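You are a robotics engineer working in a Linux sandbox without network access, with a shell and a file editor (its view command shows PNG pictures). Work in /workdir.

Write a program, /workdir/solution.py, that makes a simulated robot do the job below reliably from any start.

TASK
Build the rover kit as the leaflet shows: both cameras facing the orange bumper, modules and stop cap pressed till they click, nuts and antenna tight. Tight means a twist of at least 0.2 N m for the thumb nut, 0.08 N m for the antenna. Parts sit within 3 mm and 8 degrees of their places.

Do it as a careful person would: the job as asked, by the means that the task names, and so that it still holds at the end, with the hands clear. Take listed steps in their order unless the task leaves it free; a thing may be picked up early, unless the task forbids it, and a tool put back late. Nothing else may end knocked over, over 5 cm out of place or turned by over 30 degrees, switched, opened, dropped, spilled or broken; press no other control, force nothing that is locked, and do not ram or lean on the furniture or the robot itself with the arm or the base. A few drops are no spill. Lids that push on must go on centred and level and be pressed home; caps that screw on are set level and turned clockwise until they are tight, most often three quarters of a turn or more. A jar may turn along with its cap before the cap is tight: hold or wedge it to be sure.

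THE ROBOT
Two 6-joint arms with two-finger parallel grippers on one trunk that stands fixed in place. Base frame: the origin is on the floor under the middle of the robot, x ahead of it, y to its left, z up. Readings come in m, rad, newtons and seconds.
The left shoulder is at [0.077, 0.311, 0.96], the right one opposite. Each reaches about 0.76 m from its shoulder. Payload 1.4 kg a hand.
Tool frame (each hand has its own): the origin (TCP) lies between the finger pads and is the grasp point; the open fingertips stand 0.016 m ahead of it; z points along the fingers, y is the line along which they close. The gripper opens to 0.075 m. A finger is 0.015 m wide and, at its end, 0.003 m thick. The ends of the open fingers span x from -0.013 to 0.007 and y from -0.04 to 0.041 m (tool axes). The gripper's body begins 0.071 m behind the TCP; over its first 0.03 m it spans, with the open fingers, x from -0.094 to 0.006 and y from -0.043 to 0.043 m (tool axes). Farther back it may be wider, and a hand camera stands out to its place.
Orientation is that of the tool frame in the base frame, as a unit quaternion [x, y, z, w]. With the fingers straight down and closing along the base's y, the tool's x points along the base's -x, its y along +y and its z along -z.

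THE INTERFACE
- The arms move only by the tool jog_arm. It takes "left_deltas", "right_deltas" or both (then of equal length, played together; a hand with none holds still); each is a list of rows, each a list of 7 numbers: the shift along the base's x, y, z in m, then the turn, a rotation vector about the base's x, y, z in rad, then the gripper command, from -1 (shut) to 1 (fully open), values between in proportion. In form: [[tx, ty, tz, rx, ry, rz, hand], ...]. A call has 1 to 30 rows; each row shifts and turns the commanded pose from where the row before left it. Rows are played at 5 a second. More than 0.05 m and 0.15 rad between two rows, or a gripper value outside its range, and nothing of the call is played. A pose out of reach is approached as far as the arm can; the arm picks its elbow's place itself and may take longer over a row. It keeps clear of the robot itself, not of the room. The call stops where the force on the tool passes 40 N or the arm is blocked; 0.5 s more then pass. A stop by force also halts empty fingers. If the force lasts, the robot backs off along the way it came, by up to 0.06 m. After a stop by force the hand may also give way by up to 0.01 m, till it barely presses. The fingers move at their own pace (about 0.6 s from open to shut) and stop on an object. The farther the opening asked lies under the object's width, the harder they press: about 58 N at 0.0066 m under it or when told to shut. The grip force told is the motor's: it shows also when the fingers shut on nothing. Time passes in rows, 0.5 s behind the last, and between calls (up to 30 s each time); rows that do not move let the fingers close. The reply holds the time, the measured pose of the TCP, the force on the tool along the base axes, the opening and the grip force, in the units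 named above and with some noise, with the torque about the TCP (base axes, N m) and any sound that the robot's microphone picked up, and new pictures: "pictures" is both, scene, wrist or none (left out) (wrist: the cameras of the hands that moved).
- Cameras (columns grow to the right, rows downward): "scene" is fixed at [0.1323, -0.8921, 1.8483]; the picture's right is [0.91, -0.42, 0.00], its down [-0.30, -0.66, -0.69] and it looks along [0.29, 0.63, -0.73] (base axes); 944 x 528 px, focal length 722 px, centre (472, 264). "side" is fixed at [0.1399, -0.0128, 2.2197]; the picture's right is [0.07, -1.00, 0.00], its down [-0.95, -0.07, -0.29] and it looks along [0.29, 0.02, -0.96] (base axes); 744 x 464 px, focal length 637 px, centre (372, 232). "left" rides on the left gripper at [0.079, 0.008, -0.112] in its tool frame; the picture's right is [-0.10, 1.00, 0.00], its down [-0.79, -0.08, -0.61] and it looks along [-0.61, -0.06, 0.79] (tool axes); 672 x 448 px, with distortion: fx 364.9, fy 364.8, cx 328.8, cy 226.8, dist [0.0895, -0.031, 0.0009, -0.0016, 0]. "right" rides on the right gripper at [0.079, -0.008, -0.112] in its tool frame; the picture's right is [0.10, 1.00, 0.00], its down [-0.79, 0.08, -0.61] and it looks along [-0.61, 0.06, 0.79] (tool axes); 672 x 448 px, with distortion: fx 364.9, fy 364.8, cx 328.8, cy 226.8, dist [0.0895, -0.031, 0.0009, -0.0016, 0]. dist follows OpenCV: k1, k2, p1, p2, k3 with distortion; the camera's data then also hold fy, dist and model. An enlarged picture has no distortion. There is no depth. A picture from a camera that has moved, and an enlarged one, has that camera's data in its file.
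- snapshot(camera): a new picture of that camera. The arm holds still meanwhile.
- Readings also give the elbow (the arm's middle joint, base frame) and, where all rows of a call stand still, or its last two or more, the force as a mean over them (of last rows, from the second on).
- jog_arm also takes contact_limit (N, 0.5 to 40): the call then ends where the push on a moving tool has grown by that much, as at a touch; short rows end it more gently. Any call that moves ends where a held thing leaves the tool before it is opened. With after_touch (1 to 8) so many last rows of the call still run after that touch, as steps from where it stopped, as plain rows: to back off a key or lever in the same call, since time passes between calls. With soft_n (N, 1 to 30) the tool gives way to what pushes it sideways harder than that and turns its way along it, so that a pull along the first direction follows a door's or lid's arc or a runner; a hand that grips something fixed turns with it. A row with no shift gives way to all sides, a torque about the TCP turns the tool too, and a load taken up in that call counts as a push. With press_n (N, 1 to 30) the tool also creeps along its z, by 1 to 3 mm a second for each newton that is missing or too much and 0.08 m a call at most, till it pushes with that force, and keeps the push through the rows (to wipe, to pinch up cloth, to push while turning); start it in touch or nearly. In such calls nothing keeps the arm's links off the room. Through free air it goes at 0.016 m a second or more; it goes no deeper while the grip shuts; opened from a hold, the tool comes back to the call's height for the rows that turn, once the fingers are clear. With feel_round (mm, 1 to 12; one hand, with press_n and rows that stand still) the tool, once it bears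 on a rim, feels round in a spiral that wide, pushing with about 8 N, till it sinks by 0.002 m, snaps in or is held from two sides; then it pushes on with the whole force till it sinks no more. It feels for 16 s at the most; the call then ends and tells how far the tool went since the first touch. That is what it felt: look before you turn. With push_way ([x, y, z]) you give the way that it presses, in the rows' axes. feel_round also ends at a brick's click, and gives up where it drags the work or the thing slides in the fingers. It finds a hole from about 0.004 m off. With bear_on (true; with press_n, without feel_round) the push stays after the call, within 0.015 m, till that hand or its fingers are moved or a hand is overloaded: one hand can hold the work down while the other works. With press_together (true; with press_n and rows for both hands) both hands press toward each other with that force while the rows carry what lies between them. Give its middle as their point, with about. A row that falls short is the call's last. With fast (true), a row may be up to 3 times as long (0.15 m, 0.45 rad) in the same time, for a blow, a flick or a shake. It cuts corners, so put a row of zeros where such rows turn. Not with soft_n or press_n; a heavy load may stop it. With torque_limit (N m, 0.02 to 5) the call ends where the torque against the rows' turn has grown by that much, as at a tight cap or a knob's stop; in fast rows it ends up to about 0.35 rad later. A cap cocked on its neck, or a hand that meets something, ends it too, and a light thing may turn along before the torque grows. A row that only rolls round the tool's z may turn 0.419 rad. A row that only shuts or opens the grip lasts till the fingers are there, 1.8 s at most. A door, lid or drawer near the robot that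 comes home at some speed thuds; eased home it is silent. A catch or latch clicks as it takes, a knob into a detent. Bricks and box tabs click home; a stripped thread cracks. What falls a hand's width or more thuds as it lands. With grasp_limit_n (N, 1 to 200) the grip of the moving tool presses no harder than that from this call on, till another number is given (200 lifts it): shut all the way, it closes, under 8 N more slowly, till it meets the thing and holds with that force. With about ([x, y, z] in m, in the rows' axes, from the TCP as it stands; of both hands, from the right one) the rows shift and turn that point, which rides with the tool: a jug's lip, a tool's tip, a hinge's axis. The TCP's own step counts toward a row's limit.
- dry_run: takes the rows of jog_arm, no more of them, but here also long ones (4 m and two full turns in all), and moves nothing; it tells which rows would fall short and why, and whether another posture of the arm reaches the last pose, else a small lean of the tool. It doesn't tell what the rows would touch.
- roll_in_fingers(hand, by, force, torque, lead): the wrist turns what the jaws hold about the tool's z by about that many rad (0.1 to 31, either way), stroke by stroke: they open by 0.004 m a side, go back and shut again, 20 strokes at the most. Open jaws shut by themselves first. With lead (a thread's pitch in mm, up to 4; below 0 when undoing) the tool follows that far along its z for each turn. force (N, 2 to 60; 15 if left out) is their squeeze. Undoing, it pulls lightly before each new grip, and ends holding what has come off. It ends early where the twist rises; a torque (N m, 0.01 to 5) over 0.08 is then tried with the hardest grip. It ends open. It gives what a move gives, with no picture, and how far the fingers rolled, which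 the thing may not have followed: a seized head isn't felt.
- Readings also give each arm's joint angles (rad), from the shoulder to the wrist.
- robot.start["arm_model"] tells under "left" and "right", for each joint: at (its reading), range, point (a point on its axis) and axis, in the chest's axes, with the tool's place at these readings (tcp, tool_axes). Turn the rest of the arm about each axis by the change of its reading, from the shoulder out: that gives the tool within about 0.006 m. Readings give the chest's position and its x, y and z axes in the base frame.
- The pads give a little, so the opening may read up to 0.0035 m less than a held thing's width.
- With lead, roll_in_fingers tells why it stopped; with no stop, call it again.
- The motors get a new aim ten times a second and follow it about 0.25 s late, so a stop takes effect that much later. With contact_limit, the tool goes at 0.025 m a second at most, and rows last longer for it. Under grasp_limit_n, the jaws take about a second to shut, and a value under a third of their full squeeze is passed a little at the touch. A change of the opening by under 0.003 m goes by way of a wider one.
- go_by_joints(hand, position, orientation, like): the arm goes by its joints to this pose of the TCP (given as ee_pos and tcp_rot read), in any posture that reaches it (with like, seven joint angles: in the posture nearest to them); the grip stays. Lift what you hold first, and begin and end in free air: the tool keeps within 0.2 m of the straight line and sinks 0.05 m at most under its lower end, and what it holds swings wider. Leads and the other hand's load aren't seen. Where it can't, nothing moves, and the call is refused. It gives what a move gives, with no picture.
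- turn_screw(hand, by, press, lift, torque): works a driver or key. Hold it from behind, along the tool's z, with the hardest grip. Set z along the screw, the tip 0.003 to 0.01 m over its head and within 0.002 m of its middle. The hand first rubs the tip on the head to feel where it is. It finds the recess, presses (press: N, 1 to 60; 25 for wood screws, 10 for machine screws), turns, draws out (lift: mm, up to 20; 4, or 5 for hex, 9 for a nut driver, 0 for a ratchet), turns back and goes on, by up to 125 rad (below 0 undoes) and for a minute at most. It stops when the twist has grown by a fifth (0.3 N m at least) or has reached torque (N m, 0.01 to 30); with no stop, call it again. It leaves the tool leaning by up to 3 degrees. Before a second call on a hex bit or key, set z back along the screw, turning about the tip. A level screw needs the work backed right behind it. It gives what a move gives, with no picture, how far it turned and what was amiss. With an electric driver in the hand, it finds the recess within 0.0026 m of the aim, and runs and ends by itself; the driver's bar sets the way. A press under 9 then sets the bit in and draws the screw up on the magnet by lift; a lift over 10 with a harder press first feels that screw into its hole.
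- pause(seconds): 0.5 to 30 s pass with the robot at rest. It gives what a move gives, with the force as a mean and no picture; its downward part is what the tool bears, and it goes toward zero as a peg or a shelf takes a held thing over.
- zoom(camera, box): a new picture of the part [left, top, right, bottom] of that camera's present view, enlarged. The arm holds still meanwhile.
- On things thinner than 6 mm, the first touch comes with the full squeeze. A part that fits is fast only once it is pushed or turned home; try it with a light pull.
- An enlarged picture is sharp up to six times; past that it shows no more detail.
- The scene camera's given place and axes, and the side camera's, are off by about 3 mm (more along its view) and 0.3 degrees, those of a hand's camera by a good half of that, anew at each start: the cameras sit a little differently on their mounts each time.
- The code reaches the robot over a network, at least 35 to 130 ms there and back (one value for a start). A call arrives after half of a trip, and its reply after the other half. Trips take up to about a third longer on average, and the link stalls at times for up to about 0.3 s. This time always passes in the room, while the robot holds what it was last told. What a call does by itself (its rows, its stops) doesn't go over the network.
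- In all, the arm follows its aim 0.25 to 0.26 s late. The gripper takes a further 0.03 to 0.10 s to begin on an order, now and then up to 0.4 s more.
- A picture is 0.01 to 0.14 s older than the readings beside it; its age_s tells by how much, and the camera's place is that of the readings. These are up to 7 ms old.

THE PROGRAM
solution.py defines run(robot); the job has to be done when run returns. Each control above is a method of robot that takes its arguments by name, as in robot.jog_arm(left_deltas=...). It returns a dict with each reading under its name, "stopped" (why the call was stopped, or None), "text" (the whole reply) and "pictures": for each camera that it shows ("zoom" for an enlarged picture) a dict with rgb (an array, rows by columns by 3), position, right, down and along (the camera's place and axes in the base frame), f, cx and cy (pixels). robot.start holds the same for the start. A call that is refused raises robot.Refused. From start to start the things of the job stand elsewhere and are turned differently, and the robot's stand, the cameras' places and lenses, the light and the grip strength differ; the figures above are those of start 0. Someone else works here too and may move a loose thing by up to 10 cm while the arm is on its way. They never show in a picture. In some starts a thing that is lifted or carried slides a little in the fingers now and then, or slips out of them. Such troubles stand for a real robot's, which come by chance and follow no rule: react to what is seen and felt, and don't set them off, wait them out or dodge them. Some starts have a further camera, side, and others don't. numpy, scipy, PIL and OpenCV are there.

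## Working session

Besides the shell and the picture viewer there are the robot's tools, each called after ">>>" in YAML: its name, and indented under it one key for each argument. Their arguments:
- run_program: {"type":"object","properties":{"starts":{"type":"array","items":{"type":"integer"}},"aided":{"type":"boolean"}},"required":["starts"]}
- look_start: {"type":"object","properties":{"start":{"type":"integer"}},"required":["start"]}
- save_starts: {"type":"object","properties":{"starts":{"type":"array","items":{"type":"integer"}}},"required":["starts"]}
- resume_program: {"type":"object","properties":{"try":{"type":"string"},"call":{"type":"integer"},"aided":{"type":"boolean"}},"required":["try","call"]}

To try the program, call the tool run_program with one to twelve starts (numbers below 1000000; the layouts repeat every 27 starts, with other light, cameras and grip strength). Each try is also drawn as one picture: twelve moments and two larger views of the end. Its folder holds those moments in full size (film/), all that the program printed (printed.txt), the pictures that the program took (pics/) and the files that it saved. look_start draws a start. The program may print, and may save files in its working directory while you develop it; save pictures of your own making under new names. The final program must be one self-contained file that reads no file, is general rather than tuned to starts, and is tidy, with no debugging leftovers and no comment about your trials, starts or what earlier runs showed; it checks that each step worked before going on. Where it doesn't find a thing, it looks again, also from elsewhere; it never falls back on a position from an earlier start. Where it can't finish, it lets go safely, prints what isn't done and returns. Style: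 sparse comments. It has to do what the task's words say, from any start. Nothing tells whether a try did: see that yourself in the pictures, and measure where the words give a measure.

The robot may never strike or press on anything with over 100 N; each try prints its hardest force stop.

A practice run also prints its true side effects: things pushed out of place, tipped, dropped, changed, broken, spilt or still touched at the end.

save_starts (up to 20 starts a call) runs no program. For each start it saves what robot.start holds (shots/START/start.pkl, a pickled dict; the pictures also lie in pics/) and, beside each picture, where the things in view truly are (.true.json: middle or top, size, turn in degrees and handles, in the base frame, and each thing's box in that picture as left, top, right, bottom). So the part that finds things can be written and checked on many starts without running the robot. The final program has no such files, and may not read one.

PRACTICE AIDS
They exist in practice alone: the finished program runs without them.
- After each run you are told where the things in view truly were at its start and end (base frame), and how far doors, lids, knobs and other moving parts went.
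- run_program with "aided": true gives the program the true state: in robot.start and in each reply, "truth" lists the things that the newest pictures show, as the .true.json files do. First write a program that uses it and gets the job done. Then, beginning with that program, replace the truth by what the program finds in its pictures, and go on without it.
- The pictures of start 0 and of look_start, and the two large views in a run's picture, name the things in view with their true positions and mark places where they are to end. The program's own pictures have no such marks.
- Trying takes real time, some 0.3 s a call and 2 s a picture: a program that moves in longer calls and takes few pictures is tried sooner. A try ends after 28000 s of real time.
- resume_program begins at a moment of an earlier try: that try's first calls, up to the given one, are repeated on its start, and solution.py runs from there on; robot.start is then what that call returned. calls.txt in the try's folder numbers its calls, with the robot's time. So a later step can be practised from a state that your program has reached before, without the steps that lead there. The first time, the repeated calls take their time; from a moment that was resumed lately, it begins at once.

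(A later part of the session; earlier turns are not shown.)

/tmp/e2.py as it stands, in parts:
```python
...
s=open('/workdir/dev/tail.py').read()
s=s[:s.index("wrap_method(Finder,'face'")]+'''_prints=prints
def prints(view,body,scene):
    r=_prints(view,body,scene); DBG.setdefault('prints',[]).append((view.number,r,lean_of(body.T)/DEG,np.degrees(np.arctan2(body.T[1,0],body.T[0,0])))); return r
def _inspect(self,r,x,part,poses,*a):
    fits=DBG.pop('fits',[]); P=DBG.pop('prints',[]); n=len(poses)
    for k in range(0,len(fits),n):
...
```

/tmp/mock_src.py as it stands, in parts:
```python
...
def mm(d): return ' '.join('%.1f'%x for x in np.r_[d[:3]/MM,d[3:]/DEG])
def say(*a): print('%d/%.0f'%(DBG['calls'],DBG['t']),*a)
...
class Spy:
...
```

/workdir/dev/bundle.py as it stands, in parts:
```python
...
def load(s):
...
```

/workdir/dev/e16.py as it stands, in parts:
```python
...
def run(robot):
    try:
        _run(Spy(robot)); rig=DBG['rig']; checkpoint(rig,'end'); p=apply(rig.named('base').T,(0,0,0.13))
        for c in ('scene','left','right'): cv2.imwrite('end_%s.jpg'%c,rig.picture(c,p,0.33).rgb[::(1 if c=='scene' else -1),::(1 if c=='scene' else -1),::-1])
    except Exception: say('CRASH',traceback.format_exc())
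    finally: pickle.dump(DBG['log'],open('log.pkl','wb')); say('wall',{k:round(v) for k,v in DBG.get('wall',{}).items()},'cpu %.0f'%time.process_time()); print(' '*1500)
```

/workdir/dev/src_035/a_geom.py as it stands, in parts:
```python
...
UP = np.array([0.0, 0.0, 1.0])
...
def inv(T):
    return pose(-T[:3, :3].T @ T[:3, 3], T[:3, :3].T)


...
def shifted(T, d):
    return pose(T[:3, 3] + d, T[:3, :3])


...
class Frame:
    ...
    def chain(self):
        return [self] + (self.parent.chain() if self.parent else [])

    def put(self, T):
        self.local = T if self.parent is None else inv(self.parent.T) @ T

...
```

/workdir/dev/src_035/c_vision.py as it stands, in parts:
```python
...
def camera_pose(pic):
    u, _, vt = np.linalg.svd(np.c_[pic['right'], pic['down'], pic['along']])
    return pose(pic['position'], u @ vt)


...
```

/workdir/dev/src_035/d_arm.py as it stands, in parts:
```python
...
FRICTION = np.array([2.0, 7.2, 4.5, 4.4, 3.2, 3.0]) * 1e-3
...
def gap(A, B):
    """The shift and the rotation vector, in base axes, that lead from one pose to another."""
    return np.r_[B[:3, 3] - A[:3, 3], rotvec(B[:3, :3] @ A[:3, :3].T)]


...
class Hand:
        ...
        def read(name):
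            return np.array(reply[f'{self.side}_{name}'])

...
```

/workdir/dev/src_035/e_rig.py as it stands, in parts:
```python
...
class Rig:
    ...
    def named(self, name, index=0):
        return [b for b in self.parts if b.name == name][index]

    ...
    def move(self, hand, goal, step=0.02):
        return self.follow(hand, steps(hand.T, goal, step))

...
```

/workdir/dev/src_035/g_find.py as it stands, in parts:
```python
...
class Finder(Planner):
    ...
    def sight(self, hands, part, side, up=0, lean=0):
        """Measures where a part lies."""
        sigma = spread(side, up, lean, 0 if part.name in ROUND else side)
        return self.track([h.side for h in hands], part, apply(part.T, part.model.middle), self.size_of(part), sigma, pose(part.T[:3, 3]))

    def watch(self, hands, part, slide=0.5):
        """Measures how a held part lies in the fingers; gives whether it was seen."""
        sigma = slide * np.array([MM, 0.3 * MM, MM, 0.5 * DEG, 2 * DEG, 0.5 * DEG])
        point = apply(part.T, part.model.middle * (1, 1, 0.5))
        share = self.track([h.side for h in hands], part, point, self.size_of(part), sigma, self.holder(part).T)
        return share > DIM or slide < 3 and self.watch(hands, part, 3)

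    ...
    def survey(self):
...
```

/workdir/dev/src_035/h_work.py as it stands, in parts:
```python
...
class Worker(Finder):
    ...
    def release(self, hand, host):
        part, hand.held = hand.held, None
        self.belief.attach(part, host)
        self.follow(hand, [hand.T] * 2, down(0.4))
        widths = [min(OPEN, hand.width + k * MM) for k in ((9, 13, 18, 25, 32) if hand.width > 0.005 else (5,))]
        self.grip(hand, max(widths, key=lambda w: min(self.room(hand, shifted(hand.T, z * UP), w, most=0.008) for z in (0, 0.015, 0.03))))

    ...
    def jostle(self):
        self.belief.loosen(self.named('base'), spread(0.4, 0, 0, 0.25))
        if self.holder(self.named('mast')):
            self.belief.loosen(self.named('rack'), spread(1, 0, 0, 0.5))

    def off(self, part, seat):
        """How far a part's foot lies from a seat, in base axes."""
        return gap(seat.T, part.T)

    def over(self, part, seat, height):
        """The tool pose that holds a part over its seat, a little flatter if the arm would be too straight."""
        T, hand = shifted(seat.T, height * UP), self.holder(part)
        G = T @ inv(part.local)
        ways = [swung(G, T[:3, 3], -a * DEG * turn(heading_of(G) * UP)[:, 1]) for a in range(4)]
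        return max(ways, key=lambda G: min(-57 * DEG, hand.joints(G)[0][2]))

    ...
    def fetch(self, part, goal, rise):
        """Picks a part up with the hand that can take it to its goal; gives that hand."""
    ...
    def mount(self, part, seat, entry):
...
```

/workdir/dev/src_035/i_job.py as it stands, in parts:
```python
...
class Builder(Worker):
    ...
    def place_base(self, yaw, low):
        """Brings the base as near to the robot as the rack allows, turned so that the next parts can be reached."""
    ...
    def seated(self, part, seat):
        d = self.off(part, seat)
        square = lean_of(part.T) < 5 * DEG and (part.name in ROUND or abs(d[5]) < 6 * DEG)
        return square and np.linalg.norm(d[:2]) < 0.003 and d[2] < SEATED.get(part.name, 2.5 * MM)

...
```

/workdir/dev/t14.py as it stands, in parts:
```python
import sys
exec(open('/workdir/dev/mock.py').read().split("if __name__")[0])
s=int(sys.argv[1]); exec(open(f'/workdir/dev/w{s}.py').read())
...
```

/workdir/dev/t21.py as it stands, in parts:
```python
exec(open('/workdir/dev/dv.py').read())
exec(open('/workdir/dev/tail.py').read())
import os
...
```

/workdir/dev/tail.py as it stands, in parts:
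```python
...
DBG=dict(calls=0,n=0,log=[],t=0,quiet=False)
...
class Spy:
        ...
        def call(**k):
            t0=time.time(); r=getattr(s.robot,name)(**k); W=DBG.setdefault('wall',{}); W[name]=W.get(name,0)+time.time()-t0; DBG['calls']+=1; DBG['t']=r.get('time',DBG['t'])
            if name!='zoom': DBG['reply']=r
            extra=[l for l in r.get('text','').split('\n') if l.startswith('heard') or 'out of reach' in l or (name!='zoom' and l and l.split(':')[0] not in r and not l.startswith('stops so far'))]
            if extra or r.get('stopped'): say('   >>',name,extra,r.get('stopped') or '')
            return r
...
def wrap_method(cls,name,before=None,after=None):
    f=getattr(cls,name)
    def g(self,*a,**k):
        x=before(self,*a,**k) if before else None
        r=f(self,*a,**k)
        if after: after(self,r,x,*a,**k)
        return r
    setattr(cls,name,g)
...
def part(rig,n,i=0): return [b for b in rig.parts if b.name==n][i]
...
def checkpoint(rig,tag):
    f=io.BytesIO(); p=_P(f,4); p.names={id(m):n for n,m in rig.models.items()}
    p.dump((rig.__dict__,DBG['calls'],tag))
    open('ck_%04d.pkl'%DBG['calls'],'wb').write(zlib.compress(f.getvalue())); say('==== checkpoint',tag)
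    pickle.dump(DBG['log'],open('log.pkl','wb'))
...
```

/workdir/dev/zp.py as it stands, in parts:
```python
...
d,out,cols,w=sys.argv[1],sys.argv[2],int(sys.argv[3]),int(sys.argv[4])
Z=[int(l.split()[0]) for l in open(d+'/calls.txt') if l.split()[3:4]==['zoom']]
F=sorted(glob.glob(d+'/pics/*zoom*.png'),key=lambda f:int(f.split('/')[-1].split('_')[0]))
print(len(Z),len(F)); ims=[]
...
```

View /tmp/m1.jpg

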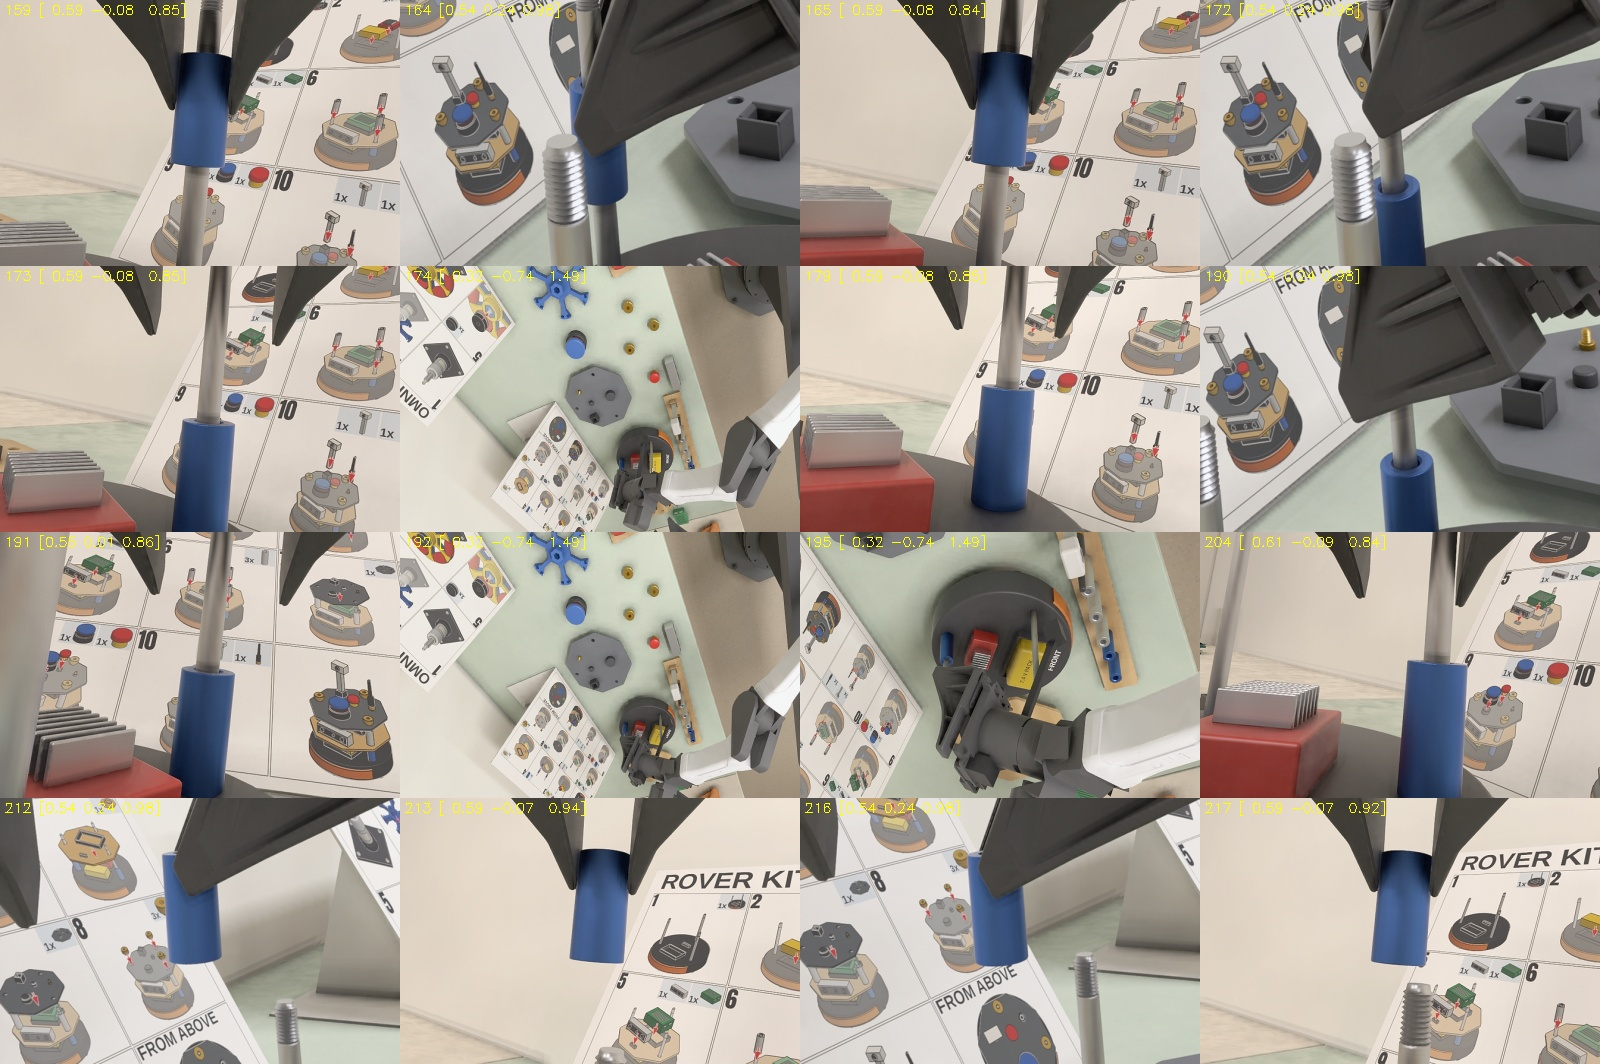

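View /tmp/m2.jpg

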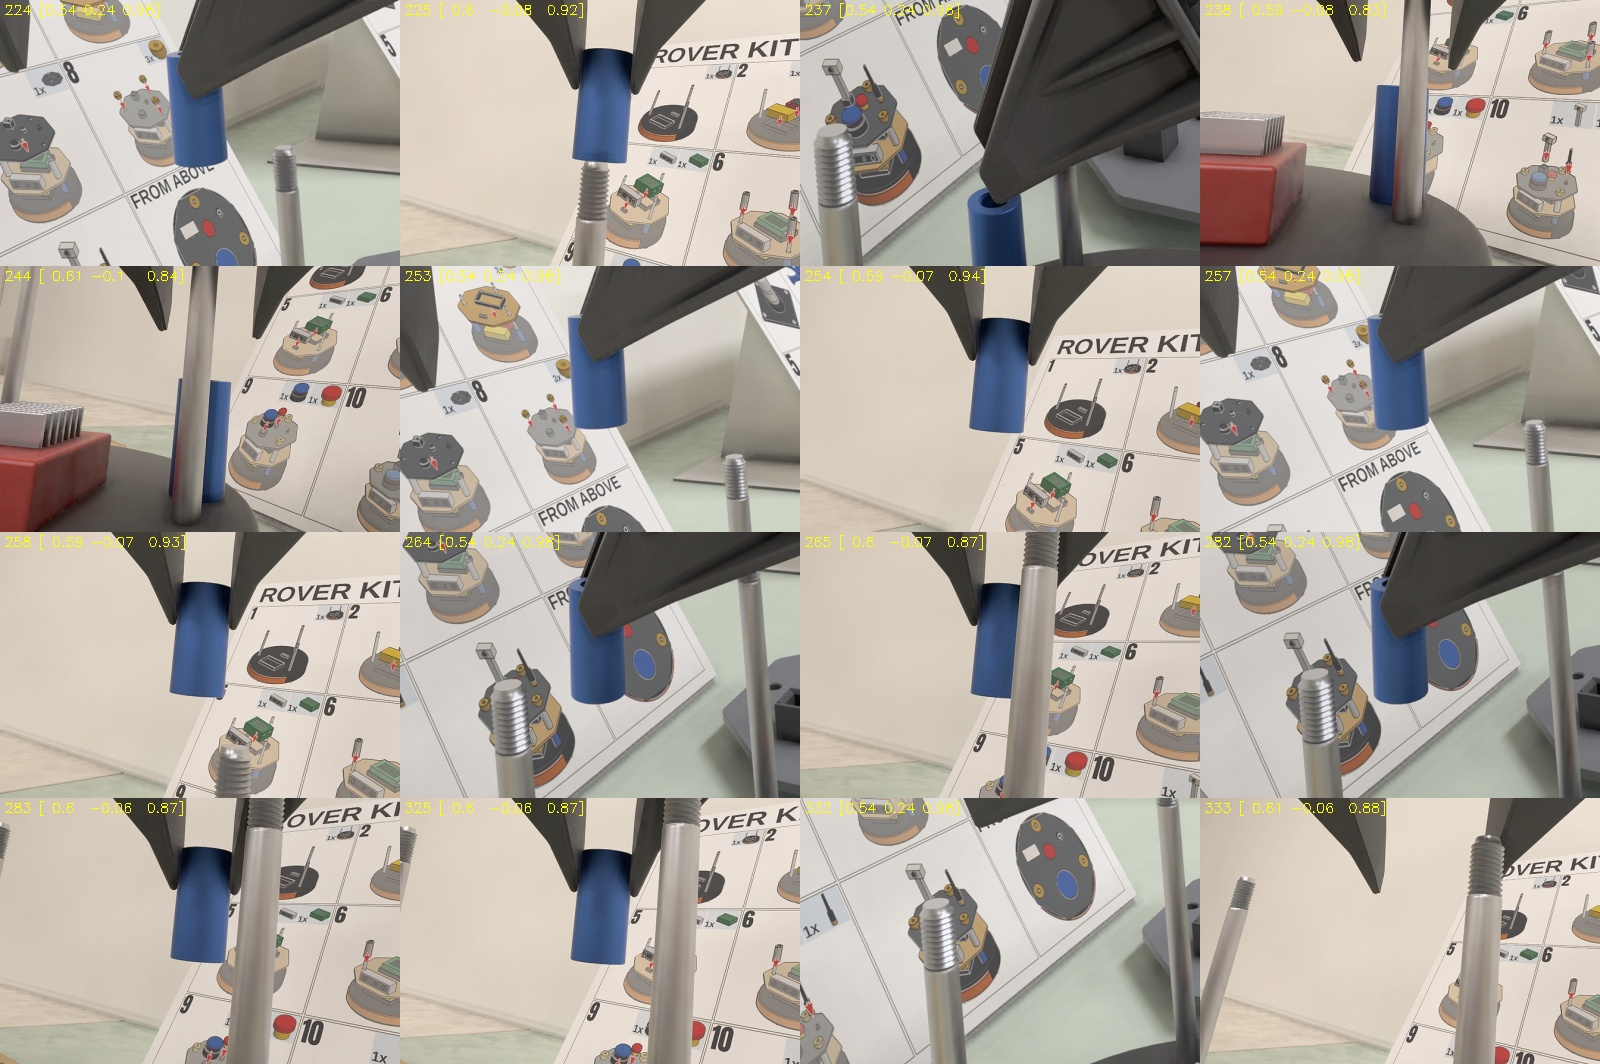

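```bash
cd /workdir && cat dev/mock.py; cat runs/035_start129/pics/000_left.json; ls runs/035_start129 | head; sed -n 1,135p src/c_vision.py
```

```text
import sys,pickle,os,time
import numpy as np
src=open(os.environ.get('SRC','/workdir/solution.py')).read()
os.makedirs('/tmp/mock',exist_ok=True); os.chdir('/tmp/mock')
exec(compile(src,'/workdir/solution.py','exec'))
STOP={}
wrap_method(Worker,'pick',lambda self,hand,part,G,width:STOP.update({hand.side:width}))
import json
N=int(sys.argv[1]); SKIP=int(sys.argv[2]) if len(sys.argv)>2 else 0
def _track(self,cameras,part,*a,**k):
    for c in cameras: self.picture(c,part.T[:3,3],0.2)
    if part.name in THREADS and part.parent is not None and not self.holder(part) and DBG.get('screwing'): part.put(DBG['screwing'].T)
    return 0.8
Finder.track=_track
Finder.review=lambda self:0
Finder.spot=lambda self,part,places,hand=None:hand is None or self.overlook(hand,part.T[:3,3],15,0.26)
paint=lambda *a:0.5
wrap_method(Worker,'screw',lambda self,part,seat:DBG.update(screwing=seat),lambda *a:DBG.update(screwing=None))
def _sv(self):
    self.models=kit_models(); W=json.load(open('/workdir/dev/worlds.json'))[str(N)]
    if not any(n=='stop cap' for n,_ in W): W.append(('stop cap',flat(0.53,-0.21,BENCH)))
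    for n,T in W:
        p=self.add(n,np.array(T))
        for small,x in RACK if n=='rack' else []: self.add(small,flat(x*MM,0,8*MM),p)
        if 'deck' in n: self.add('bars',shifted(p.T,-0.016*UP))
    self.middle=self.named('base').T[1,3]
    for h,(r,o) in zip(self.hands,json.load(open('/workdir/dev/kin.json')).get(str(N),[])): h.root.local=np.array(r); h.flange.offsets=np.array(o); h.moved(h.q)
    self.stand_aside()
Finder.survey=_sv
STIFFNESS=STIFFNESS*1e6; FRICTION=FRICTION*0
Worker.wiggle=lambda self,hand,goal,*a:self.move(hand,shifted(goal,-0.003*UP))
wrap_method(Worker,'press',lambda self,*a:setattr(self,'clicked',os.environ.get('TAP') is None))
_ck=checkpoint
def checkpoint(rig,tag):
    say('====',tag)
    if int(tag.split()[0])>=15 if tag[0].isdigit() else 0:
        os.makedirs(f'/tmp/mock/{N}',exist_ok=True); os.chdir(f'/tmp/mock/{N}'); _ck(rig,tag); os.rename('ck_%04d.pkl'%DBG['calls'],tag.split()[0]+'.pkl'); pickle.dump((rig.robot.robot.T,rig.robot.robot.w),open(tag.split()[0]+'.rob','wb'))
wrap_method(Worker,'lean_on',lambda self,hand,G,force:force==2 and setattr(self,'clicked',True))
DBG['quiet']=True
_enter=Worker.enter
def _en(self,hand,part,seat,entry):
    if part.name==os.environ.get('FAILAT'): raise Failed('test')
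    return _enter(self,hand,part,seat,entry)
Worker.enter=_en
class Mock:
    class Refused(Exception): pass
    def __init__(s,n):
        s.start=pickle.load(open(f'/workdir/shots/{n}/start.pkl','rb')); s.t=0; s.calls=0; s.pics=0
        s.T={h:pose(s.start[h+'_ee_pos'],Rotation.from_quat(s.start[h+'_tcp_rot']).as_matrix()) for h in('left','right')}
        s.mount={h:inv(s.T[h])@camera_pose(s.start['pictures'][h]) for h in s.T}; s.w={h:0.075 for h in s.T}
    def reply(s):
        r=dict(stopped=None,time=round(s.t,1),text='',pictures={}); s.calls+=1
        for h,T in s.T.items():
            g=1 if h=='left' else -1
            q=inverse(shifted(T,-np.array([0.06,0.3*g,0.96]))); m=min((q-LOWEST).min(),(HIGHEST-q).min())
            if m<0: print('OUT OF REACH',h,q,m)
            q=q*(-g,1,1,1,g,-g)+(0,0,np.pi/2,0,np.pi/2,0)
            r.update({h+'_ee_pos':list(T[:3,3]),h+'_tcp_rot':list(Rotation.from_matrix(T[:3,:3]).as_quat()),h+'_joint angles':list(np.insert(q,2,0)),h+'_grip_width':s.w[h],h+'_contact_force':[0,0,0],h+'_moment':[0,0,0],h+'_finger_force':0})
        return r
    def jog_arm(s,**k):
        if k.get('press_n'): return dict(s.reply(),text='heard: snap')
        if k.get('torque_limit') and 'grasp_limit_n' not in k: return dict(s.reply(),stopped='torque')
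        for h in s.T:
            rows=k.get(h+'_deltas',[]); assert len(rows)<=30
            for r in rows:
                assert np.linalg.norm(r[:3])<=0.05 and np.linalg.norm(r[3:6])<=0.15
                s.T[h]=pose(s.T[h][:3,3]+r[:3],turn(r[3:6])@s.T[h][:3,:3]); s.w[h]=max((r[6]+1)/2*0.075,STOP.get(h,0.008) if r[6]<-0.99 else 0)
        s.t+=0.5+0.2*max(len(k.get(h+'_deltas',[])) for h in s.T)
        r=s.reply()
        
        return r
    def pause(s,seconds): s.t+=seconds; return s.reply()
    def zoom(s,camera,box):
        p=dict(s.start['pictures'][camera]); s.pics+=1
        H,W=p['rgb'].shape[:2]; assert 0<=box[0]<box[2]<=W and 0<=box[1]<box[3]<=H,box
        if camera in s.T:
            C=s.T[camera]@s.mount[camera]; p.update(position=C[:3,3],right=C[:3,0],down=C[:3,1],along=C[:3,2])
        k=W/(box[2]-box[0]); p.update(f=p['f']*k,cx=(p['cx']-box[0])*k,cy=(p['cy']-box[1])*k,rgb=p['rgb']*0+128); p.pop('dist',0)
        return dict(pictures={'zoom':p},stopped=None,text='')
if __name__=='__main__':
    STOP_AT=None; m=Mock(N)
    if SKIP: CK=base64.b85encode(open(f'/tmp/mock/{N}/{SKIP}.pkl','rb').read()).decode(); m.T,m.w=pickle.load(open(f'/tmp/mock/{N}/{SKIP}.rob','rb'))
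    t=time.time(); run(m); print('sim',m.t,'calls',m.calls,'pics',m.pics,'cpu',time.time()-t)
{"position": [0.1816, 0.4714, 1.094], "right": [0.0971, 0.9952, 0.0148], "down": [0.791, -0.0862, 0.6058], "along": [0.6041, -0.0471, -0.7955], "f": 364.9, "cx": 328.8, "cy": 226.8, "fy": 364.8, "dist": [0.0895, -0.031, 0.0009, -0.0016, 0], "model": "radial", "age_s": 0.041}calls.txt
film
film.png
pics
printed.txt
solution.py
# ---------------------------------------------------------------- pictures and fitting

def camera_pose(pic):
    u, _, vt = np.linalg.svd(np.c_[pic['right'], pic['down'], pic['along']])
    return pose(pic['position'], u @ vt)


class View:
    """An enlarged picture (these have no distortion), and the frame of the camera that took it."""

    def __init__(self, pic, frame, gain=1.0):
        self.frame, self.f, self.rgb = frame, float(pic['f']), pic['rgb']
        self.centre = np.array([pic['cx'], pic['cy']]) - 0.5
        self.size = np.array(self.rgb.shape[1::-1])
        self.image = cv2.GaussianBlur(np.float32(self.rgb * np.float32(gain)), (0, 0), 0.6)
        self.slopes = {}

    def balance(self):
        """The gain that gives the bench its usual colour, or None if too little of it shows."""
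        grid = np.stack(np.meshgrid(np.linspace(0.42, 0.8, 40), np.linspace(-0.5, 0.45, 90), [BENCH]), -1).reshape(-1, 3)
        uv, z = self.project(grid)
        uv = uv[self.inside(uv) & (z > 0.05)]
        if len(uv) < 300:
            return None
        rgb = sample(self.image, uv[None])[0]
        t = tone_of(rgb)
        green, warm = t[:, 1] - (t[:, 0] + t[:, 2]) / 2, t[:, 0] - t[:, 2]
        bench = (green > 0.05) & (green < 0.3) & (t.mean(1) > 4.3)
        bench &= max((np.abs(warm - w) < 0.1 for w in np.arange(-0.5, 0.8, 0.02)), key=lambda like: (like & bench).sum())
        return (np.array(GREEN) / np.median(rgb[bench], 0)).astype(np.float32) if bench.sum() > 150 else None

    def project(self, X):
        c = apply(inv(self.frame.T), X)
        return self.f * c[..., :2] / np.maximum(c[..., 2:], 1e-3) + self.centre, c[..., 2]

    def rays(self, uv):
        return unit(np.c_[(uv - self.centre) / self.f, np.ones(len(uv))]) @ self.frame.T[:3, :3].T

    def inside(self, uv):
        return ((uv > 3) & (uv < self.size - 4)).all(-1)

    def slope(self, blur):
        if blur not in self.slopes:
            soft = cv2.GaussianBlur(tone_of(self.image), (0, 0), blur)
            self.slopes[blur] = [blur * 2.5 * g for g in np.gradient(soft, axis=(1, 0))]
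        return self.slopes[blur]


def sample(image, uv):
    uv = uv.astype(np.float32)
    return cv2.remap(image, uv[..., 0], uv[..., 1], cv2.INTER_LINEAR, borderMode=cv2.BORDER_REPLICATE)


def hue_first(d):
    """A difference of tones with its brightness, which shading changes, played down."""
    return d - 0.55 * d.mean(-1, keepdims=True)


def strength(step, expect):
    """From 0 to 1: how well steps of tone across edges agree with the expected ones."""
    size = np.linalg.norm(step, axis=-1)
    sure = np.clip((np.linalg.norm(expect, axis=-1) - 0.15) / 0.25, 0, 1)
    agree = np.clip(0.3 + (unit(hue_first(step)) * unit(expect)).sum(-1), 0.03, 1)
    return size ** 2 / (size ** 2 + (0.12 + 0.2 * sure) ** 2) * (0.6 * (1 - sure) + sure * agree)


class Edges:
    """The visible edge points of one body in one view."""

    def __init__(self, view, body, scene, gap=4.0):
        self.view, self.body = view, body
        T, eye = body.T, view.frame.T[:3, 3]
        P, W = body.model.outline(apply(inv(T), eye))
        X = apply(T, P)
        uv, z = view.project(X)
        along = view.project(X + MM * W @ T[:3, :3].T)[0] - uv
        scale = view.f * MM / np.maximum(z, 1e-3)
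        length = np.linalg.norm(along, axis=1)
        keep = (z > 0.03) & view.inside(uv) & (length > 0.15 * scale)
        share = np.cumsum(np.where(keep, np.minimum(1, 2 * length / gap), 0))
        keep &= np.diff(np.floor(np.r_[0, share + 1e-6])) > 0
        self.points = P[keep]
        if not keep.any():
            return
        uv, scale, along = uv[keep], scale[keep], unit(along[keep])
        normal = along[:, ::-1] * (-1, 1)
        others = [b for b in scene if b is not body] + [body]
        seen = cast(others, eye, view.rays(uv), 0.25 * MM)[0] > np.linalg.norm(X[keep] - eye, axis=1) - 0.2 * MM
        self.points, uv, self.normal, self.scale = self.points[seen], uv[seen], normal[seen], scale[seen]
        aside = self.normal * np.maximum(1.0, 0.6 * self.scale)[:, None]
        rays = view.rays(np.vstack([uv - aside, uv + aside]))
        _, tone, which = cast(others, eye, rays)
        ground = eye + rays * ((BENCH - eye[2]) / np.minimum(rays[:, 2], -1e-6))[:, None]
        tone[(which < 0) & (ground[:, 0] > 0.4) & (ground[:, 0] < 0.8)] = tone_of(np.array(GREEN))
        n = len(uv)
        self.expect = hue_first(np.nan_to_num(tone[n:] - tone[:n]))
        self.border = which[:n] != which[n:]

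    def __len__(self):
        return len(self.points)

    def place(self):
        return self.view.project(apply(self.body.T, self.points))[0]

    def jacobian(self):
        """How the points move in the picture with a twist of the body: n x 2 x 6."""
        T = inv(self.view.frame.T) @ self.body.T
        c = apply(T, self.points)
        a = self.view.f / c[:, 2, None, None] * (T[:2, :3] - (c[:, :2] / c[:, 2:])[:, :, None] * T[2, :3])
        return np.concatenate([a, np.cross(self.points[:, None], a)], axis=2)

    def measure(self, reach):
        """Notes the likeliest edges within reach pixels across each point."""
        self.start = self.place()
        s = np.arange(-reach - 2, reach + 3.0)
        line = self.start[:, None] + s[:, None] * self.normal[:, None]
        along = (self.normal[:, ::-1] * (1, -1))[:, None]
        rgb = sum(sample(self.view.image, line + k * along) for k in (-1.5, 0, 1.5)) / 3
        tone = tone_of(rgb)
        good = strength(tone[:, 2:] - tone[:, :-2], self.expect[:, None] * 0.999)[:, 1:-1]
        rise = np.linalg.norm(rgb[:, 2:] - rgb[:, :-2], axis=2)
        a, b, c = rise[:, :-2], rise[:, 1:-1], rise[:, 2:]
        good = np.where((b >= a) & (b > c) & self.view.inside(line[:, 2:-2]), good, 0)
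        where = s[2:-2] + 0.5 * (a - c) / np.minimum(a - 2 * b + c, -1e-6)
        best = np.argsort(-good, axis=1)[:, :5]
        self.found, self.good = np.take_along_axis(where, best, 1), np.take_along_axis(good, best, 1)

    def match(self, slack):
        """Offsets to the measured edges, how far each is believed, and their noise."""
        noise = np.hypot(0.5, 0.25 * self.scale)
        d = self.found - ((self.place() - self.start) * self.normal).sum(1)[:, None]
        w = self.good * np.exp(-0.5 * np.minimum(d ** 2 / (noise ** 2 + slack ** 2)[:, None], 60))
        total = w.sum(1)
        return (w * d).sum(1) / (total + 1e-12), total / (total + 0.12), noise
```

>>> save_starts:
  starts: [129]

```text
shots/129: start.pkl, pics/000_scene.true.json, pics/000_right.true.json, pics/000_left.true.json, pics/000_side.true.json
```

```bash
cd /workdir && sed -n 135,226p src/c_vision.py; cat > dev/replay.py <<'E'
# replay.py start rundir lastcall : the debug build on recorded pictures (motion is mocked)
import sys,pickle,os,time,glob,json
import numpy as np
N,D,LAST=int(sys.argv[1]),os.path.abspath(sys.argv[2]),int(sys.argv[3])
S=os.environ.get('SRCDIR','src')
src=''.join(open(f).read() for f in sorted(glob.glob(f'/workdir/{S}/[a-y]_*.py'))+['/workdir/dev/tail.py','/workdir/dev/e16.py'])
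os.makedirs('/tmp/replay',exist_ok=True); os.chdir('/tmp/replay')
exec(compile(src,'replay','exec'))
STOP={}
wrap_method(Worker,'pick',lambda self,hand,part,G,width:STOP.update({hand.side:width}))
STIFFNESS=STIFFNESS*1e6; FRICTION=FRICTION*0
wrap_method(Worker,'press',lambda self,*a:setattr(self,'clicked',True))
DBG['quiet']=True
m=open('/workdir/dev/mock.py').read(); exec(m[m.index('class Mock'):m.index("if __name__")])
Z=[int(l.split()[0]) for l in open(D+'/calls.txt') if l.split()[3:4]==['zoom']]
F=sorted(glob.glob(D+'/pics/*zoom*.png'),key=lambda f:int(f.split('/')[-1].split('_')[0]))
def recorded(i):
    j=json.load(open(F[i][:-3]+'json')); j['rgb']=cv2.imread(F[i])[...,::-1].copy(); return j
class Done(BaseException): pass
class Replay(Mock):
    i=0
    def zoom(s,camera,box):
        if Z[s.i]>LAST: checkpoint(DBG['rig'],'last'); raise Done()
        j=recorded(s.i); DBG['calls']=Z[s.i]-1; s.i+=1
        if camera in s.T:
            T=camera_pose(j)@inv(s.mount[camera]); d=np.linalg.norm(gap(s.T[camera],T)[:3])
            if d>0.012: print('   (replay: %s is %.0f mm from the record at call %d)'%(camera,d*1000,Z[s.i-1]))
            s.T[camera]=T
            for h in DBG['rig'].hands:
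                if h.side==camera: h.order=inv(h.origin)@T; h.offset*=0
        return dict(pictures={'zoom':j},stopped=None,text='')
R=Replay(N)
def _wiggle(self,hand,goal,*a): self.move(hand,shifted(goal,-0.006*UP)); self.jostle()
Worker.wiggle=_wiggle
_lower=Worker.lower
def lower(self,hand,part,seat):
    while 'spacer' in part.name and 130<Z[R.i]<170:
        T=camera_pose(recorded(R.i+1))@inv(R.mount[hand.side]); R.T[hand.side]=T; hand.order=inv(hand.origin)@T; self.resting=False; self.call('pause',seconds=0.5)
        self.watch(self.hands,part,1.0); self.jostle()
    _lower(self,hand,part,seat)
Worker.lower=lower
try: run(R)
except Done: pass
E
OMP_NUM_THREADS=1 timeout 500 python3 dev/replay.py 129 runs/035_start129 225 2>&1 | cut -c1-190 | grep -v "^ *$" | tail -70
```

```text
    def evidence(self, slack):
        """Information on the body's pose, capped for the errors that all of its edges share."""
        d, weight, noise = self.match(slack)
        J = (self.jacobian() * self.normal[:, :, None]).sum(1)
        w = 0.3 * weight / (noise ** 2 + 0.3 * slack ** 2)
        H, g = J.T @ (w[:, None] * J), J.T @ (w * d)
        middle = self.points.mean(0)
        sight = apply(inv(self.body.T), self.view.frame.T[:3, 3]) - middle
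        size = np.ptp(self.points, axis=0).max() + 5 * MM
        bias = 0.06 * MM + 0.1 * MM / self.scale.mean()
        A = adjoint(pose(middle)) * np.r_[[bias] * 3, [2 * bias / size] * 3]
        depth = np.r_[sight, 0, 0, 0] * 2 * bias / size
        cap = np.linalg.inv(np.eye(6) + H @ (A @ A.T + np.outer(depth, depth)))
        return cap @ H, cap @ g

    def support(self):
        return self.match(0.6)[1]


def search(belief, edges, tries=1200):
    """Coarse alignment: draws errors in the directions that show most, and keeps to the best."""
    stride = max(1, sum(map(len, edges)) // 250)
    moves = [e.jacobian()[::stride] @ belief.relative(e.body, e.view.frame) for e in edges]
    total = sum(map(len, moves))
    J = np.concatenate(moves).reshape(2 * total, -1) / np.sqrt(total)
    size, ways = np.linalg.eigh(J @ belief.P @ J.T)
    main = np.flatnonzero(size > 1.2 ** 2)[-7:]
    if size[-1] < 2.5 ** 2:
        return np.zeros(len(belief.P))
    basis = belief.P @ J.T @ ways[:, main] / np.sqrt(size[main])
    moves = [m @ basis for m in moves]
    rng = np.random.default_rng(0)
    draws, width = 1.3 * rng.normal(size=(tries * len(main) // 6, len(main))), 1.0
    draws[0] = 0
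    for _ in range(5):
        score = -0.002 * (draws ** 2).sum(1)
        for e, m in zip(edges, moves):
            normal = e.normal[::stride]
            reach = width * np.sqrt((m ** 2).sum((1, 2)).mean())
            blur = min((1.5, 2.5, 4.0, 6.0), key=lambda b: abs(b - reach / 5))
            uv = e.place()[::stride] + (draws @ m.reshape(-1, len(main)).T).reshape(len(draws), -1, 2)
            gx, gy = (sample(g, uv) for g in e.view.slope(blur))
            across = gx * normal[:, :1] + gy * normal[:, 1:]
            skew = np.abs(gx * normal[:, 1:] - gy * normal[:, :1]).sum(-1) / (np.abs(across).sum(-1) + 1e-3)
            score += (strength(across, e.expect[::stride]) / (1 + 4 * skew ** 2) * e.view.inside(uv)).sum(1) / total
        best = draws[np.argsort(-score)[:12]]
        width *= 0.5
        n = 50 * len(main)
        draws = best[rng.integers(0, 12, n)] + rng.normal(size=(n, len(main))) * width * 0.6
        draws[:12] = best
    return basis @ best[0]


def fit(belief, views, bodies, scene, tries=1200):
    """Updates the belief so that the bodies' edges lie on those in the views; returns the edges."""
    def gather():
        return [e for e in (Edges(v, b, scene) for v in views for b in bodies) if len(e) > 5]

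    edges = gather()
    if not edges:
        return []
    P, x = belief.P, search(belief, edges, tries)
    belief.nudge(x)
    for span in (8, 4):
        edges = gather() if x.any() else edges
        for e in edges:
            e.measure(span)
        maps = [belief.relative(e.body, e.view.frame) for e in edges]
        for slack in np.geomspace(span / 2.5, 0.4, 5):
            H, g = np.zeros_like(P), np.zeros(len(P))
            for e, A in zip(edges, maps):
                h, b = e.evidence(slack)
                H += A.T @ h @ A
                g += A.T @ b
            s = np.flatnonzero(np.diag(H))
            K = P[:, s] @ np.linalg.inv(np.eye(len(s)) + H[np.ix_(s, s)] @ P[np.ix_(s, s)])
            step = K @ (g + H @ x)[s] - x
            belief.nudge(step)
            x = x + step
    P = P - K @ H[s] @ P
    belief.P = (P + P.T) / 2
    return edges


def support(edges, body=None):
    """The share of outline points that lie on an edge of the picture, and their number."""
    values = [e.support()[e.border] for e in edges if body is None or e.body is body]
    values = np.concatenate(values) if values else np.zeros(0)
    return (values.mean() if len(values) else 0.0), len(values)


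175/133     route right 0.01 None 0.4s
175/133     route right 0.005 None 0.5s
175/133     route left 0.018 None 0.1s
175/133     route left 0.01 None 0.1s
175/133     route left 0.005 None 0.1s
no clear way for the arm
175/133 > RECOVER
175/133     route left 0.018 None 0.1s
175/133     route left 0.01 None 0.1s
175/133     route left 0.005 None 0.1s
175/133     route right 0.018 None 0.4s
175/133     route right 0.01 None 0.4s
175/133     route right 0.005 None 0.5s
175/133     route left 0.018 None 0.1s
175/133     route left 0.01 None 0.1s
175/133     route left 0.005 None 0.1s
no clear way for the arm
175/133 > RECOVER
175/133     route left 0.018 None 0.1s
175/133     route left 0.01 None 0.1s
175/133     route left 0.005 None 0.1s
175/133     route right 0.018 None 0.4s
175/133     route right 0.01 None 0.4s
175/133     route right 0.005 None 0.5s
175/133     route left 0.018 None 0.1s
175/133     route left 0.01 None 0.1s
175/133     route left 0.005 None 0.1s
no clear way for the arm
175/133 > RECOVER
175/133     route left 0.018 None 0.1s
175/133     route left 0.01 None 0.1s
175/133     route left 0.005 None 0.1s
175/133     route right 0.018 None 0.4s
175/133     route right 0.01 None 0.4s
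175/133     route right 0.005 None 0.4s
175/133     route left 0.018 None 0.1s
175/133     route left 0.01 None 0.1s
175/133     route left 0.005 None 0.1s
no clear way for the arm
175/133 > RECOVER
175/133     route left 0.018 None 0.1s
175/133     route left 0.01 None 0.1s
175/133     route left 0.005 None 0.1s
175/133     route right 0.018 None 0.4s
175/133     route right 0.01 None 0.4s
175/133     route right 0.005 None 0.5s
175/133     route left 0.018 None 0.1s
175/133     route left 0.01 None 0.1s
175/133     route left 0.005 None 0.1s
no clear way for the arm
Stopped: the battery could not be fitted. Not done: battery, short spacer, short spacer, short spacer, plywood deck, stereo camera, turn of the base, computer, long spacer, long spacer, long
175/133     route left 0.018 None 0.1s
175/133     route left 0.01 None 0.1s
175/133     route left 0.005 None 0.1s
175/133     route right 0.018 None 0.3s
175/133     route right 0.01 None 0.4s
175/133     route right 0.005 None 0.4s
175/133     route left 0.018 None 0.1s
175/133     route left 0.01 None 0.1s
175/133     route left 0.005 None 0.1s
175/133     route left 0.018 None 0.1s
175/133     route left 0.01 None 0.1s
175/133     route left 0.005 None 0.0s
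175/133     route right 0.018 None 0.3s
175/133     route right 0.01 None 0.4s
175/133     route right 0.005 None 0.4s
175/133 ==== checkpoint end
   (replay: left is 897 mm from the record at call 179)
   (replay: right is 168 mm from the record at call 190)
190/133 wall {'jog_arm': 0, 'pause': 0, 'zoom': 1} cpu 40
```

```bash
cd /workdir && python3 - <<'E'
s=open('dev/replay.py').read()
s=s[:s.index('def _wiggle')]+'''
def goto(rig,hand,call):
    T=camera_pose(recorded(Z.index(call)))@inv(R.mount[hand.side]); R.T[hand.side]=T; hand.order=inv(hand.origin)@T; rig.call('pause',seconds=0.5)
def pair(rig,c):
    goto(rig,rig.left,c); goto(rig,rig.right,c+1); R.i=Z.index(c)
def scripted(rig,name,index,at,looks,last):
    seat,entry=rig.seat(name,index); base=rig.named('base'); p=next(b for b in rig.parts if b.name==name and base not in b.chain())
    R.i=Z.index(at); hand=rig.fetch(p,shifted(seat.T,0.012*UP*('spacer' in name)),entry+0.008-0.012*('spacer' in name)); DBG['seat']=seat
    for c,slide,j in looks:
        if j: rig.jostle()
        pair(rig,c); checkpoint(rig,'before %d'%c); B=base.T; rig.watch(rig.hands,p,slide); say('      base',mm(gap(B,base.T)),'seat at',np.round(seat.T[:2,3]*1000,1),'part at',np.round(p.T[:3,3]*1000,1))
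    rig.jostle(); rig.move(hand,rig.over(p,seat,0.012*('spacer' in name)))
    if 'spacer' in name:
        goto(rig,hand,last+1); rig.move(hand,shifted(hand.T,-0.025*UP))
    rig.release(hand,seat.parent)
    if 'spacer' in name: p.put(shifted(p.T,-rig.off(p,seat)[2]*UP))
    pair(rig,last); checkpoint(rig,'before %d'%last); B=base.T; rig.sight(rig.hands,p,1,1.5,1); say('      base',mm(gap(B,base.T)),'seated',rig.seated(p,seat)); DBG['seat']=None
    return p
if __name__=='__main__':
    rig=DBG['rig']=Builder(Spy(R)); rig.survey(); say('next picture',Z[R.i]); rig.place_base(-115,75); say('next picture',Z[R.i])
    scripted(rig,'driver',0,56,[(64,1,0),(68,.2,0)],78)
    scripted(rig,'battery',0,82,[(92,1,0),(96,.2,0),(100,.2,0)],108)
    scripted(rig,'short spacer',2,113,[(124,1,0),(128,.2,0)]+[(c,1,1) for c in (134,140,146,152,158,164)],172)
    checkpoint(rig,'end')
'''
open('dev/replay.py','w').write(s)
E
OMP_NUM_THREADS=1 timeout 200 python3 dev/replay.py 129 runs/035_start129 999 2>&1 | cut -c1-190 | grep -v "^ *$\|PART\|confirm\|checkpoint" | tail -70
```

```text
26/14   calibrate left v26 base 0.69/485 top d 0.65/118 rack 0.72/104 long  0.74/42 long  0.76/32 long  0.74/28 anten 0.81/39 mast 0.68/75 stere 0.64/30 lidar 0.71/31
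26/14   calibrate left v26 base 0.68/486 top d 0.64/118 rack 0.72/103 long  0.74/42 long  0.75/33 long  0.74/28 anten 0.81/40 mast 0.68/75 stere 0.64/30 lidar 0.70/30
26/14   offsets [ 0.1  0.1 -0.1 -1.1 -1.  -0.5]
30/18 > REVIEW
33/20   calibrate right v29 base 0.63/258 top d 0.75/166 rack 0.75/101 anten 0.82/43 mast 0.69/88 stere 0.78/123 lidar 0.82/27 nut 0.84/27 nut 0.82/31 nut 0.79/30
33/20   calibrate right v30 base 0.63/256
33/20   calibrate right v30 
33/20   calibrate right v30 top d 0.76/163
33/20   calibrate right v30 rack 0.76/100 anten 0.82/43 mast 0.70/88
33/20   calibrate right v30 
33/20   calibrate right v30 
33/20   calibrate right v30 
33/20   calibrate right v30 stere 0.76/122
33/20   calibrate right v30 lidar 0.85/26
33/20   calibrate right v30 
33/20   calibrate right v30 nut 0.85/27
33/20   calibrate right v30 nut 0.82/31
33/20   calibrate right v30 nut 0.79/31
33/20   calibrate right v33 base 0.76/510 plywo 0.77/119 top d 0.68/67 rack 0.76/115 long  0.77/39 long  0.79/31 compu 0.88/33 batte 0.82/37
33/20   offsets [ 0.   0.   0.2  3.6  0.4 -0. ]
33/20 next picture 36
36/24   track v[36] x1 all 0.72 base 0.70/552 | moved 0.5 -0.3 0.0 -0.0 -0.0 -0.0
40/28   track v[40] x1 all 0.74 base 0.73/512 | moved 0.0 -0.8 0.0 0.0 -0.0 0.0
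53/36   track v[52, 53] x1 all 0.72 base 0.70/1077 | moved 1.7 -5.1 0.0 0.0 -0.0 2.0
53/36 base off 1.5 -5.4 0.0 0.0 -0.0 2.1 at 626.0 40.0
53/36 next picture 56
53/36 PLAN driver 0.96 left tilt 48 head 25 0.1s
56/40   track v[56] x1 all 0.83 drive 0.87/78 | moved 1.0 -0.0 -0.0 0.0 0.0 0.1
59/43     l grip w 50.0 0
65/45   track v[64, 65] x1 all 0.75 base 0.75/570 drive 0.80/112 | moved -3.0 -1.0 -0.7 0.6 0.6 -0.2 | off -0.5 -1.5 27.4 0.2 -0.0 0.0
65/45       base -0.0 0.5 0.0 0.0 -0.0 0.0 seat at [654.8  23.6] part at [654.3  22.1 817.5]
69/46   track v[68, 69] x1 all 0.68 base 0.66/537 drive 0.80/119 | moved 0.5 1.2 0.1 0.1 0.0 0.1 | off 0.1 -0.7 11.7 -0.1 -0.0 0.1
69/46       base 0.0 -0.0 0.0 0.0 -0.0 -0.0 seat at [654.8  23.6] part at [655.   22.9 801.9]
72/48     l grip w 63.0 0
79/49   track v[78, 79] x1 all 0.74 base 0.72/502 drive 0.82/143 | moved 0.1 -0.1 -0.2 0.4 0.6 0.0 | off 0.0 -0.0 -0.2 0.4 0.6 -0.0
79/49       base 0.0 -0.1 0.0 0.0 -0.0 0.1 seated True
79/49 PLAN battery 1.00 left tilt 44 head 7 0.1s
82/54   track v[82] x1 all 0.77 batte 0.77/120 | moved 0.7 0.8 -0.0 0.0 0.0 -0.5
85/57     l grip w 70.0 0
93/59   track v[92, 93] x2 all 0.73 base 0.70/886 batte 0.78/176 | moved -4.1 0.0 -1.3 -0.2 -0.6 -0.9 | off -0.4 -1.2 27.4 -0.2 -1.2 -0.6
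93/59       base -0.1 0.0 0.0 0.0 0.0 -0.2 seat at [595.   48.9] part at [594.6  47.7 817.5]
97/60   track v[96, 97] x1 all 0.68 base 0.59/697 batte 0.79/178 | moved 0.7 1.1 -0.2 0.0 -0.2 0.2 | off 0.4 0.6 14.4 0.1 -0.1 -0.5
97/60       base -0.0 -0.0 0.0 0.0 -0.0 0.0 seat at [594.9  48.9] part at [595.3  49.5 804.6]
101/61   track v[100, 101] x1 all 0.75 base 0.71/729 batte 0.82/180 | moved 0.3 0.7 -0.2 0.0 -0.1 0.0 | off 0.4 -0.9 15.5 -0.0 -0.3 -0.6
101/61       base -0.0 -0.1 0.0 0.0 0.0 0.0 seat at [594.9  48.8] part at [595.3  47.8 805.6]
104/63     l grip w 75.0 0
109/64   track v[108, 109] x1 all 0.75 base 0.73/735 batte 0.80/131 | moved 0.1 -0.8 -0.9 0.1 -0.4 -0.1 | off 0.3 -0.5 -0.9 0.1 -0.4 -0.2
109/64       base -0.2 -0.3 0.0 0.0 -0.0 0.1 seated True
109/64 PLAN short spacer 0.69 right tilt 62 head 13 0.3s
113/75   track v[113] x1 all 0.80 short 0.85/73 | moved 0.3 0.6 -0.0 -0.0 0.0 -0.0
116/77     r grip w 18.0 0
125/80   track v[124, 125] x1 all 0.71 base 0.64/37 short 0.74/96 | moved -2.9 -2.8 1.9 -0.3 0.4 0.1 | off -3.6 -1.2 130.5 -0.6 0.6 43.0
125/80       base 0.1 0.2 0.0 -0.0 0.0 0.0 seat at [699.    4.5] part at [695.4   3.3 920.8]
129/81   track v[128, 129] x1 all 0.79 base 0.80/59 short 0.76/97 | moved 0.8 0.3 -0.3 0.2 -0.3 0.0 | off 0.6 0.2 109.4 -0.3 0.4 42.6
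129/81       base 0.0 0.1 0.0 -0.0 0.0 0.0 seat at [699.1   4.5] part at [699.7   4.7 899.6]
135/82   track v[134, 135] x1 all 0.70 base 0.53/89 short 0.76/83 | moved 0.4 1.6 1.1 0.5 -0.6 0.1 | off 6.7 5.6 96.0 0.7 -3.1 43.3
135/82       base 0.5 -0.5 0.0 -0.0 0.0 -0.2 seat at [699.5   3.8] part at [706.2   9.3 886.3]
141/83   track v[140, 141] x1 all 0.65 base 0.41/99 short 0.77/82 | moved 0.6 0.7 -0.7 -0.1 0.1 0.1 | off 8.2 2.5 81.8 -0.1 -2.4 42.5
141/83       base -0.4 -0.2 -0.0 0.0 0.0 -0.1 seat at [699.1   3.6] part at [707.3   6.  872. ]
147/84   track v[146, 147] x10 all 0.62 base 0.39/113 short 0.79/77 | moved -0.1 -0.2 0.2 -0.1 0.1 0.0 | off 7.0 1.5 69.1 -0.4 -1.9 41.8
147/84       base 0.2 0.1 0.0 -0.0 -0.0 0.1 seat at [699.3   3.7] part at [706.3   5.2 859.3]
153/85   track v[152, 153] x9 all 0.64 base 0.47/124 short 0.82/87 | moved 0.3 -0.7 0.8 0.0 0.2 -0.5 | off 6.6 -0.7 60.2 -0.1 -1.7 40.8
153/85       base -1.2 0.9 -0.0 -0.0 -0.0 0.6 seat at [698.4   5.3] part at [705.    4.6 850.4]
159/86   track v[158, 159] x10 all 0.58 base 0.38/172 short 0.78/80 | moved -0.2 -0.1 -0.2 0.0 0.1 -0.1 | off 6.2 -1.0 45.0 -0.1 -0.8 41.1
159/86       base -0.6 0.3 -0.0 -0.0 0.0 -0.3 seat at [697.7   5.4] part at [703.9   4.3 835.2]
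165/87   track v[164, 165] x10 all 0.53 base 0.40/181 short 0.80/79 drive 0.23/18 | moved 0.2 0.2 0.0 0.1 -0.0 0.1 | off 6.5 -0.9 35.1 -0.1 -1.5 41.3
165/87       base 0.1 -0.4 -0.0 0.0 -0.0 -0.1 seat at [697.7   4.8] part at [704.2   3.9 825.4]
170/92     r grip w 36.0 0
173/93   track v[172, 173] x4 all 0.51 base 0.29/187 short 0.80/66 drive 0.10/18 | moved -0.4 -1.0 0.5 -0.4 0.8 0.1 | off 5.8 -1.4 0.5 0.3 -0.5 41.3
173/93       base -0.4 0.3 0.0 -0.0 -0.0 0.0 seated False
```

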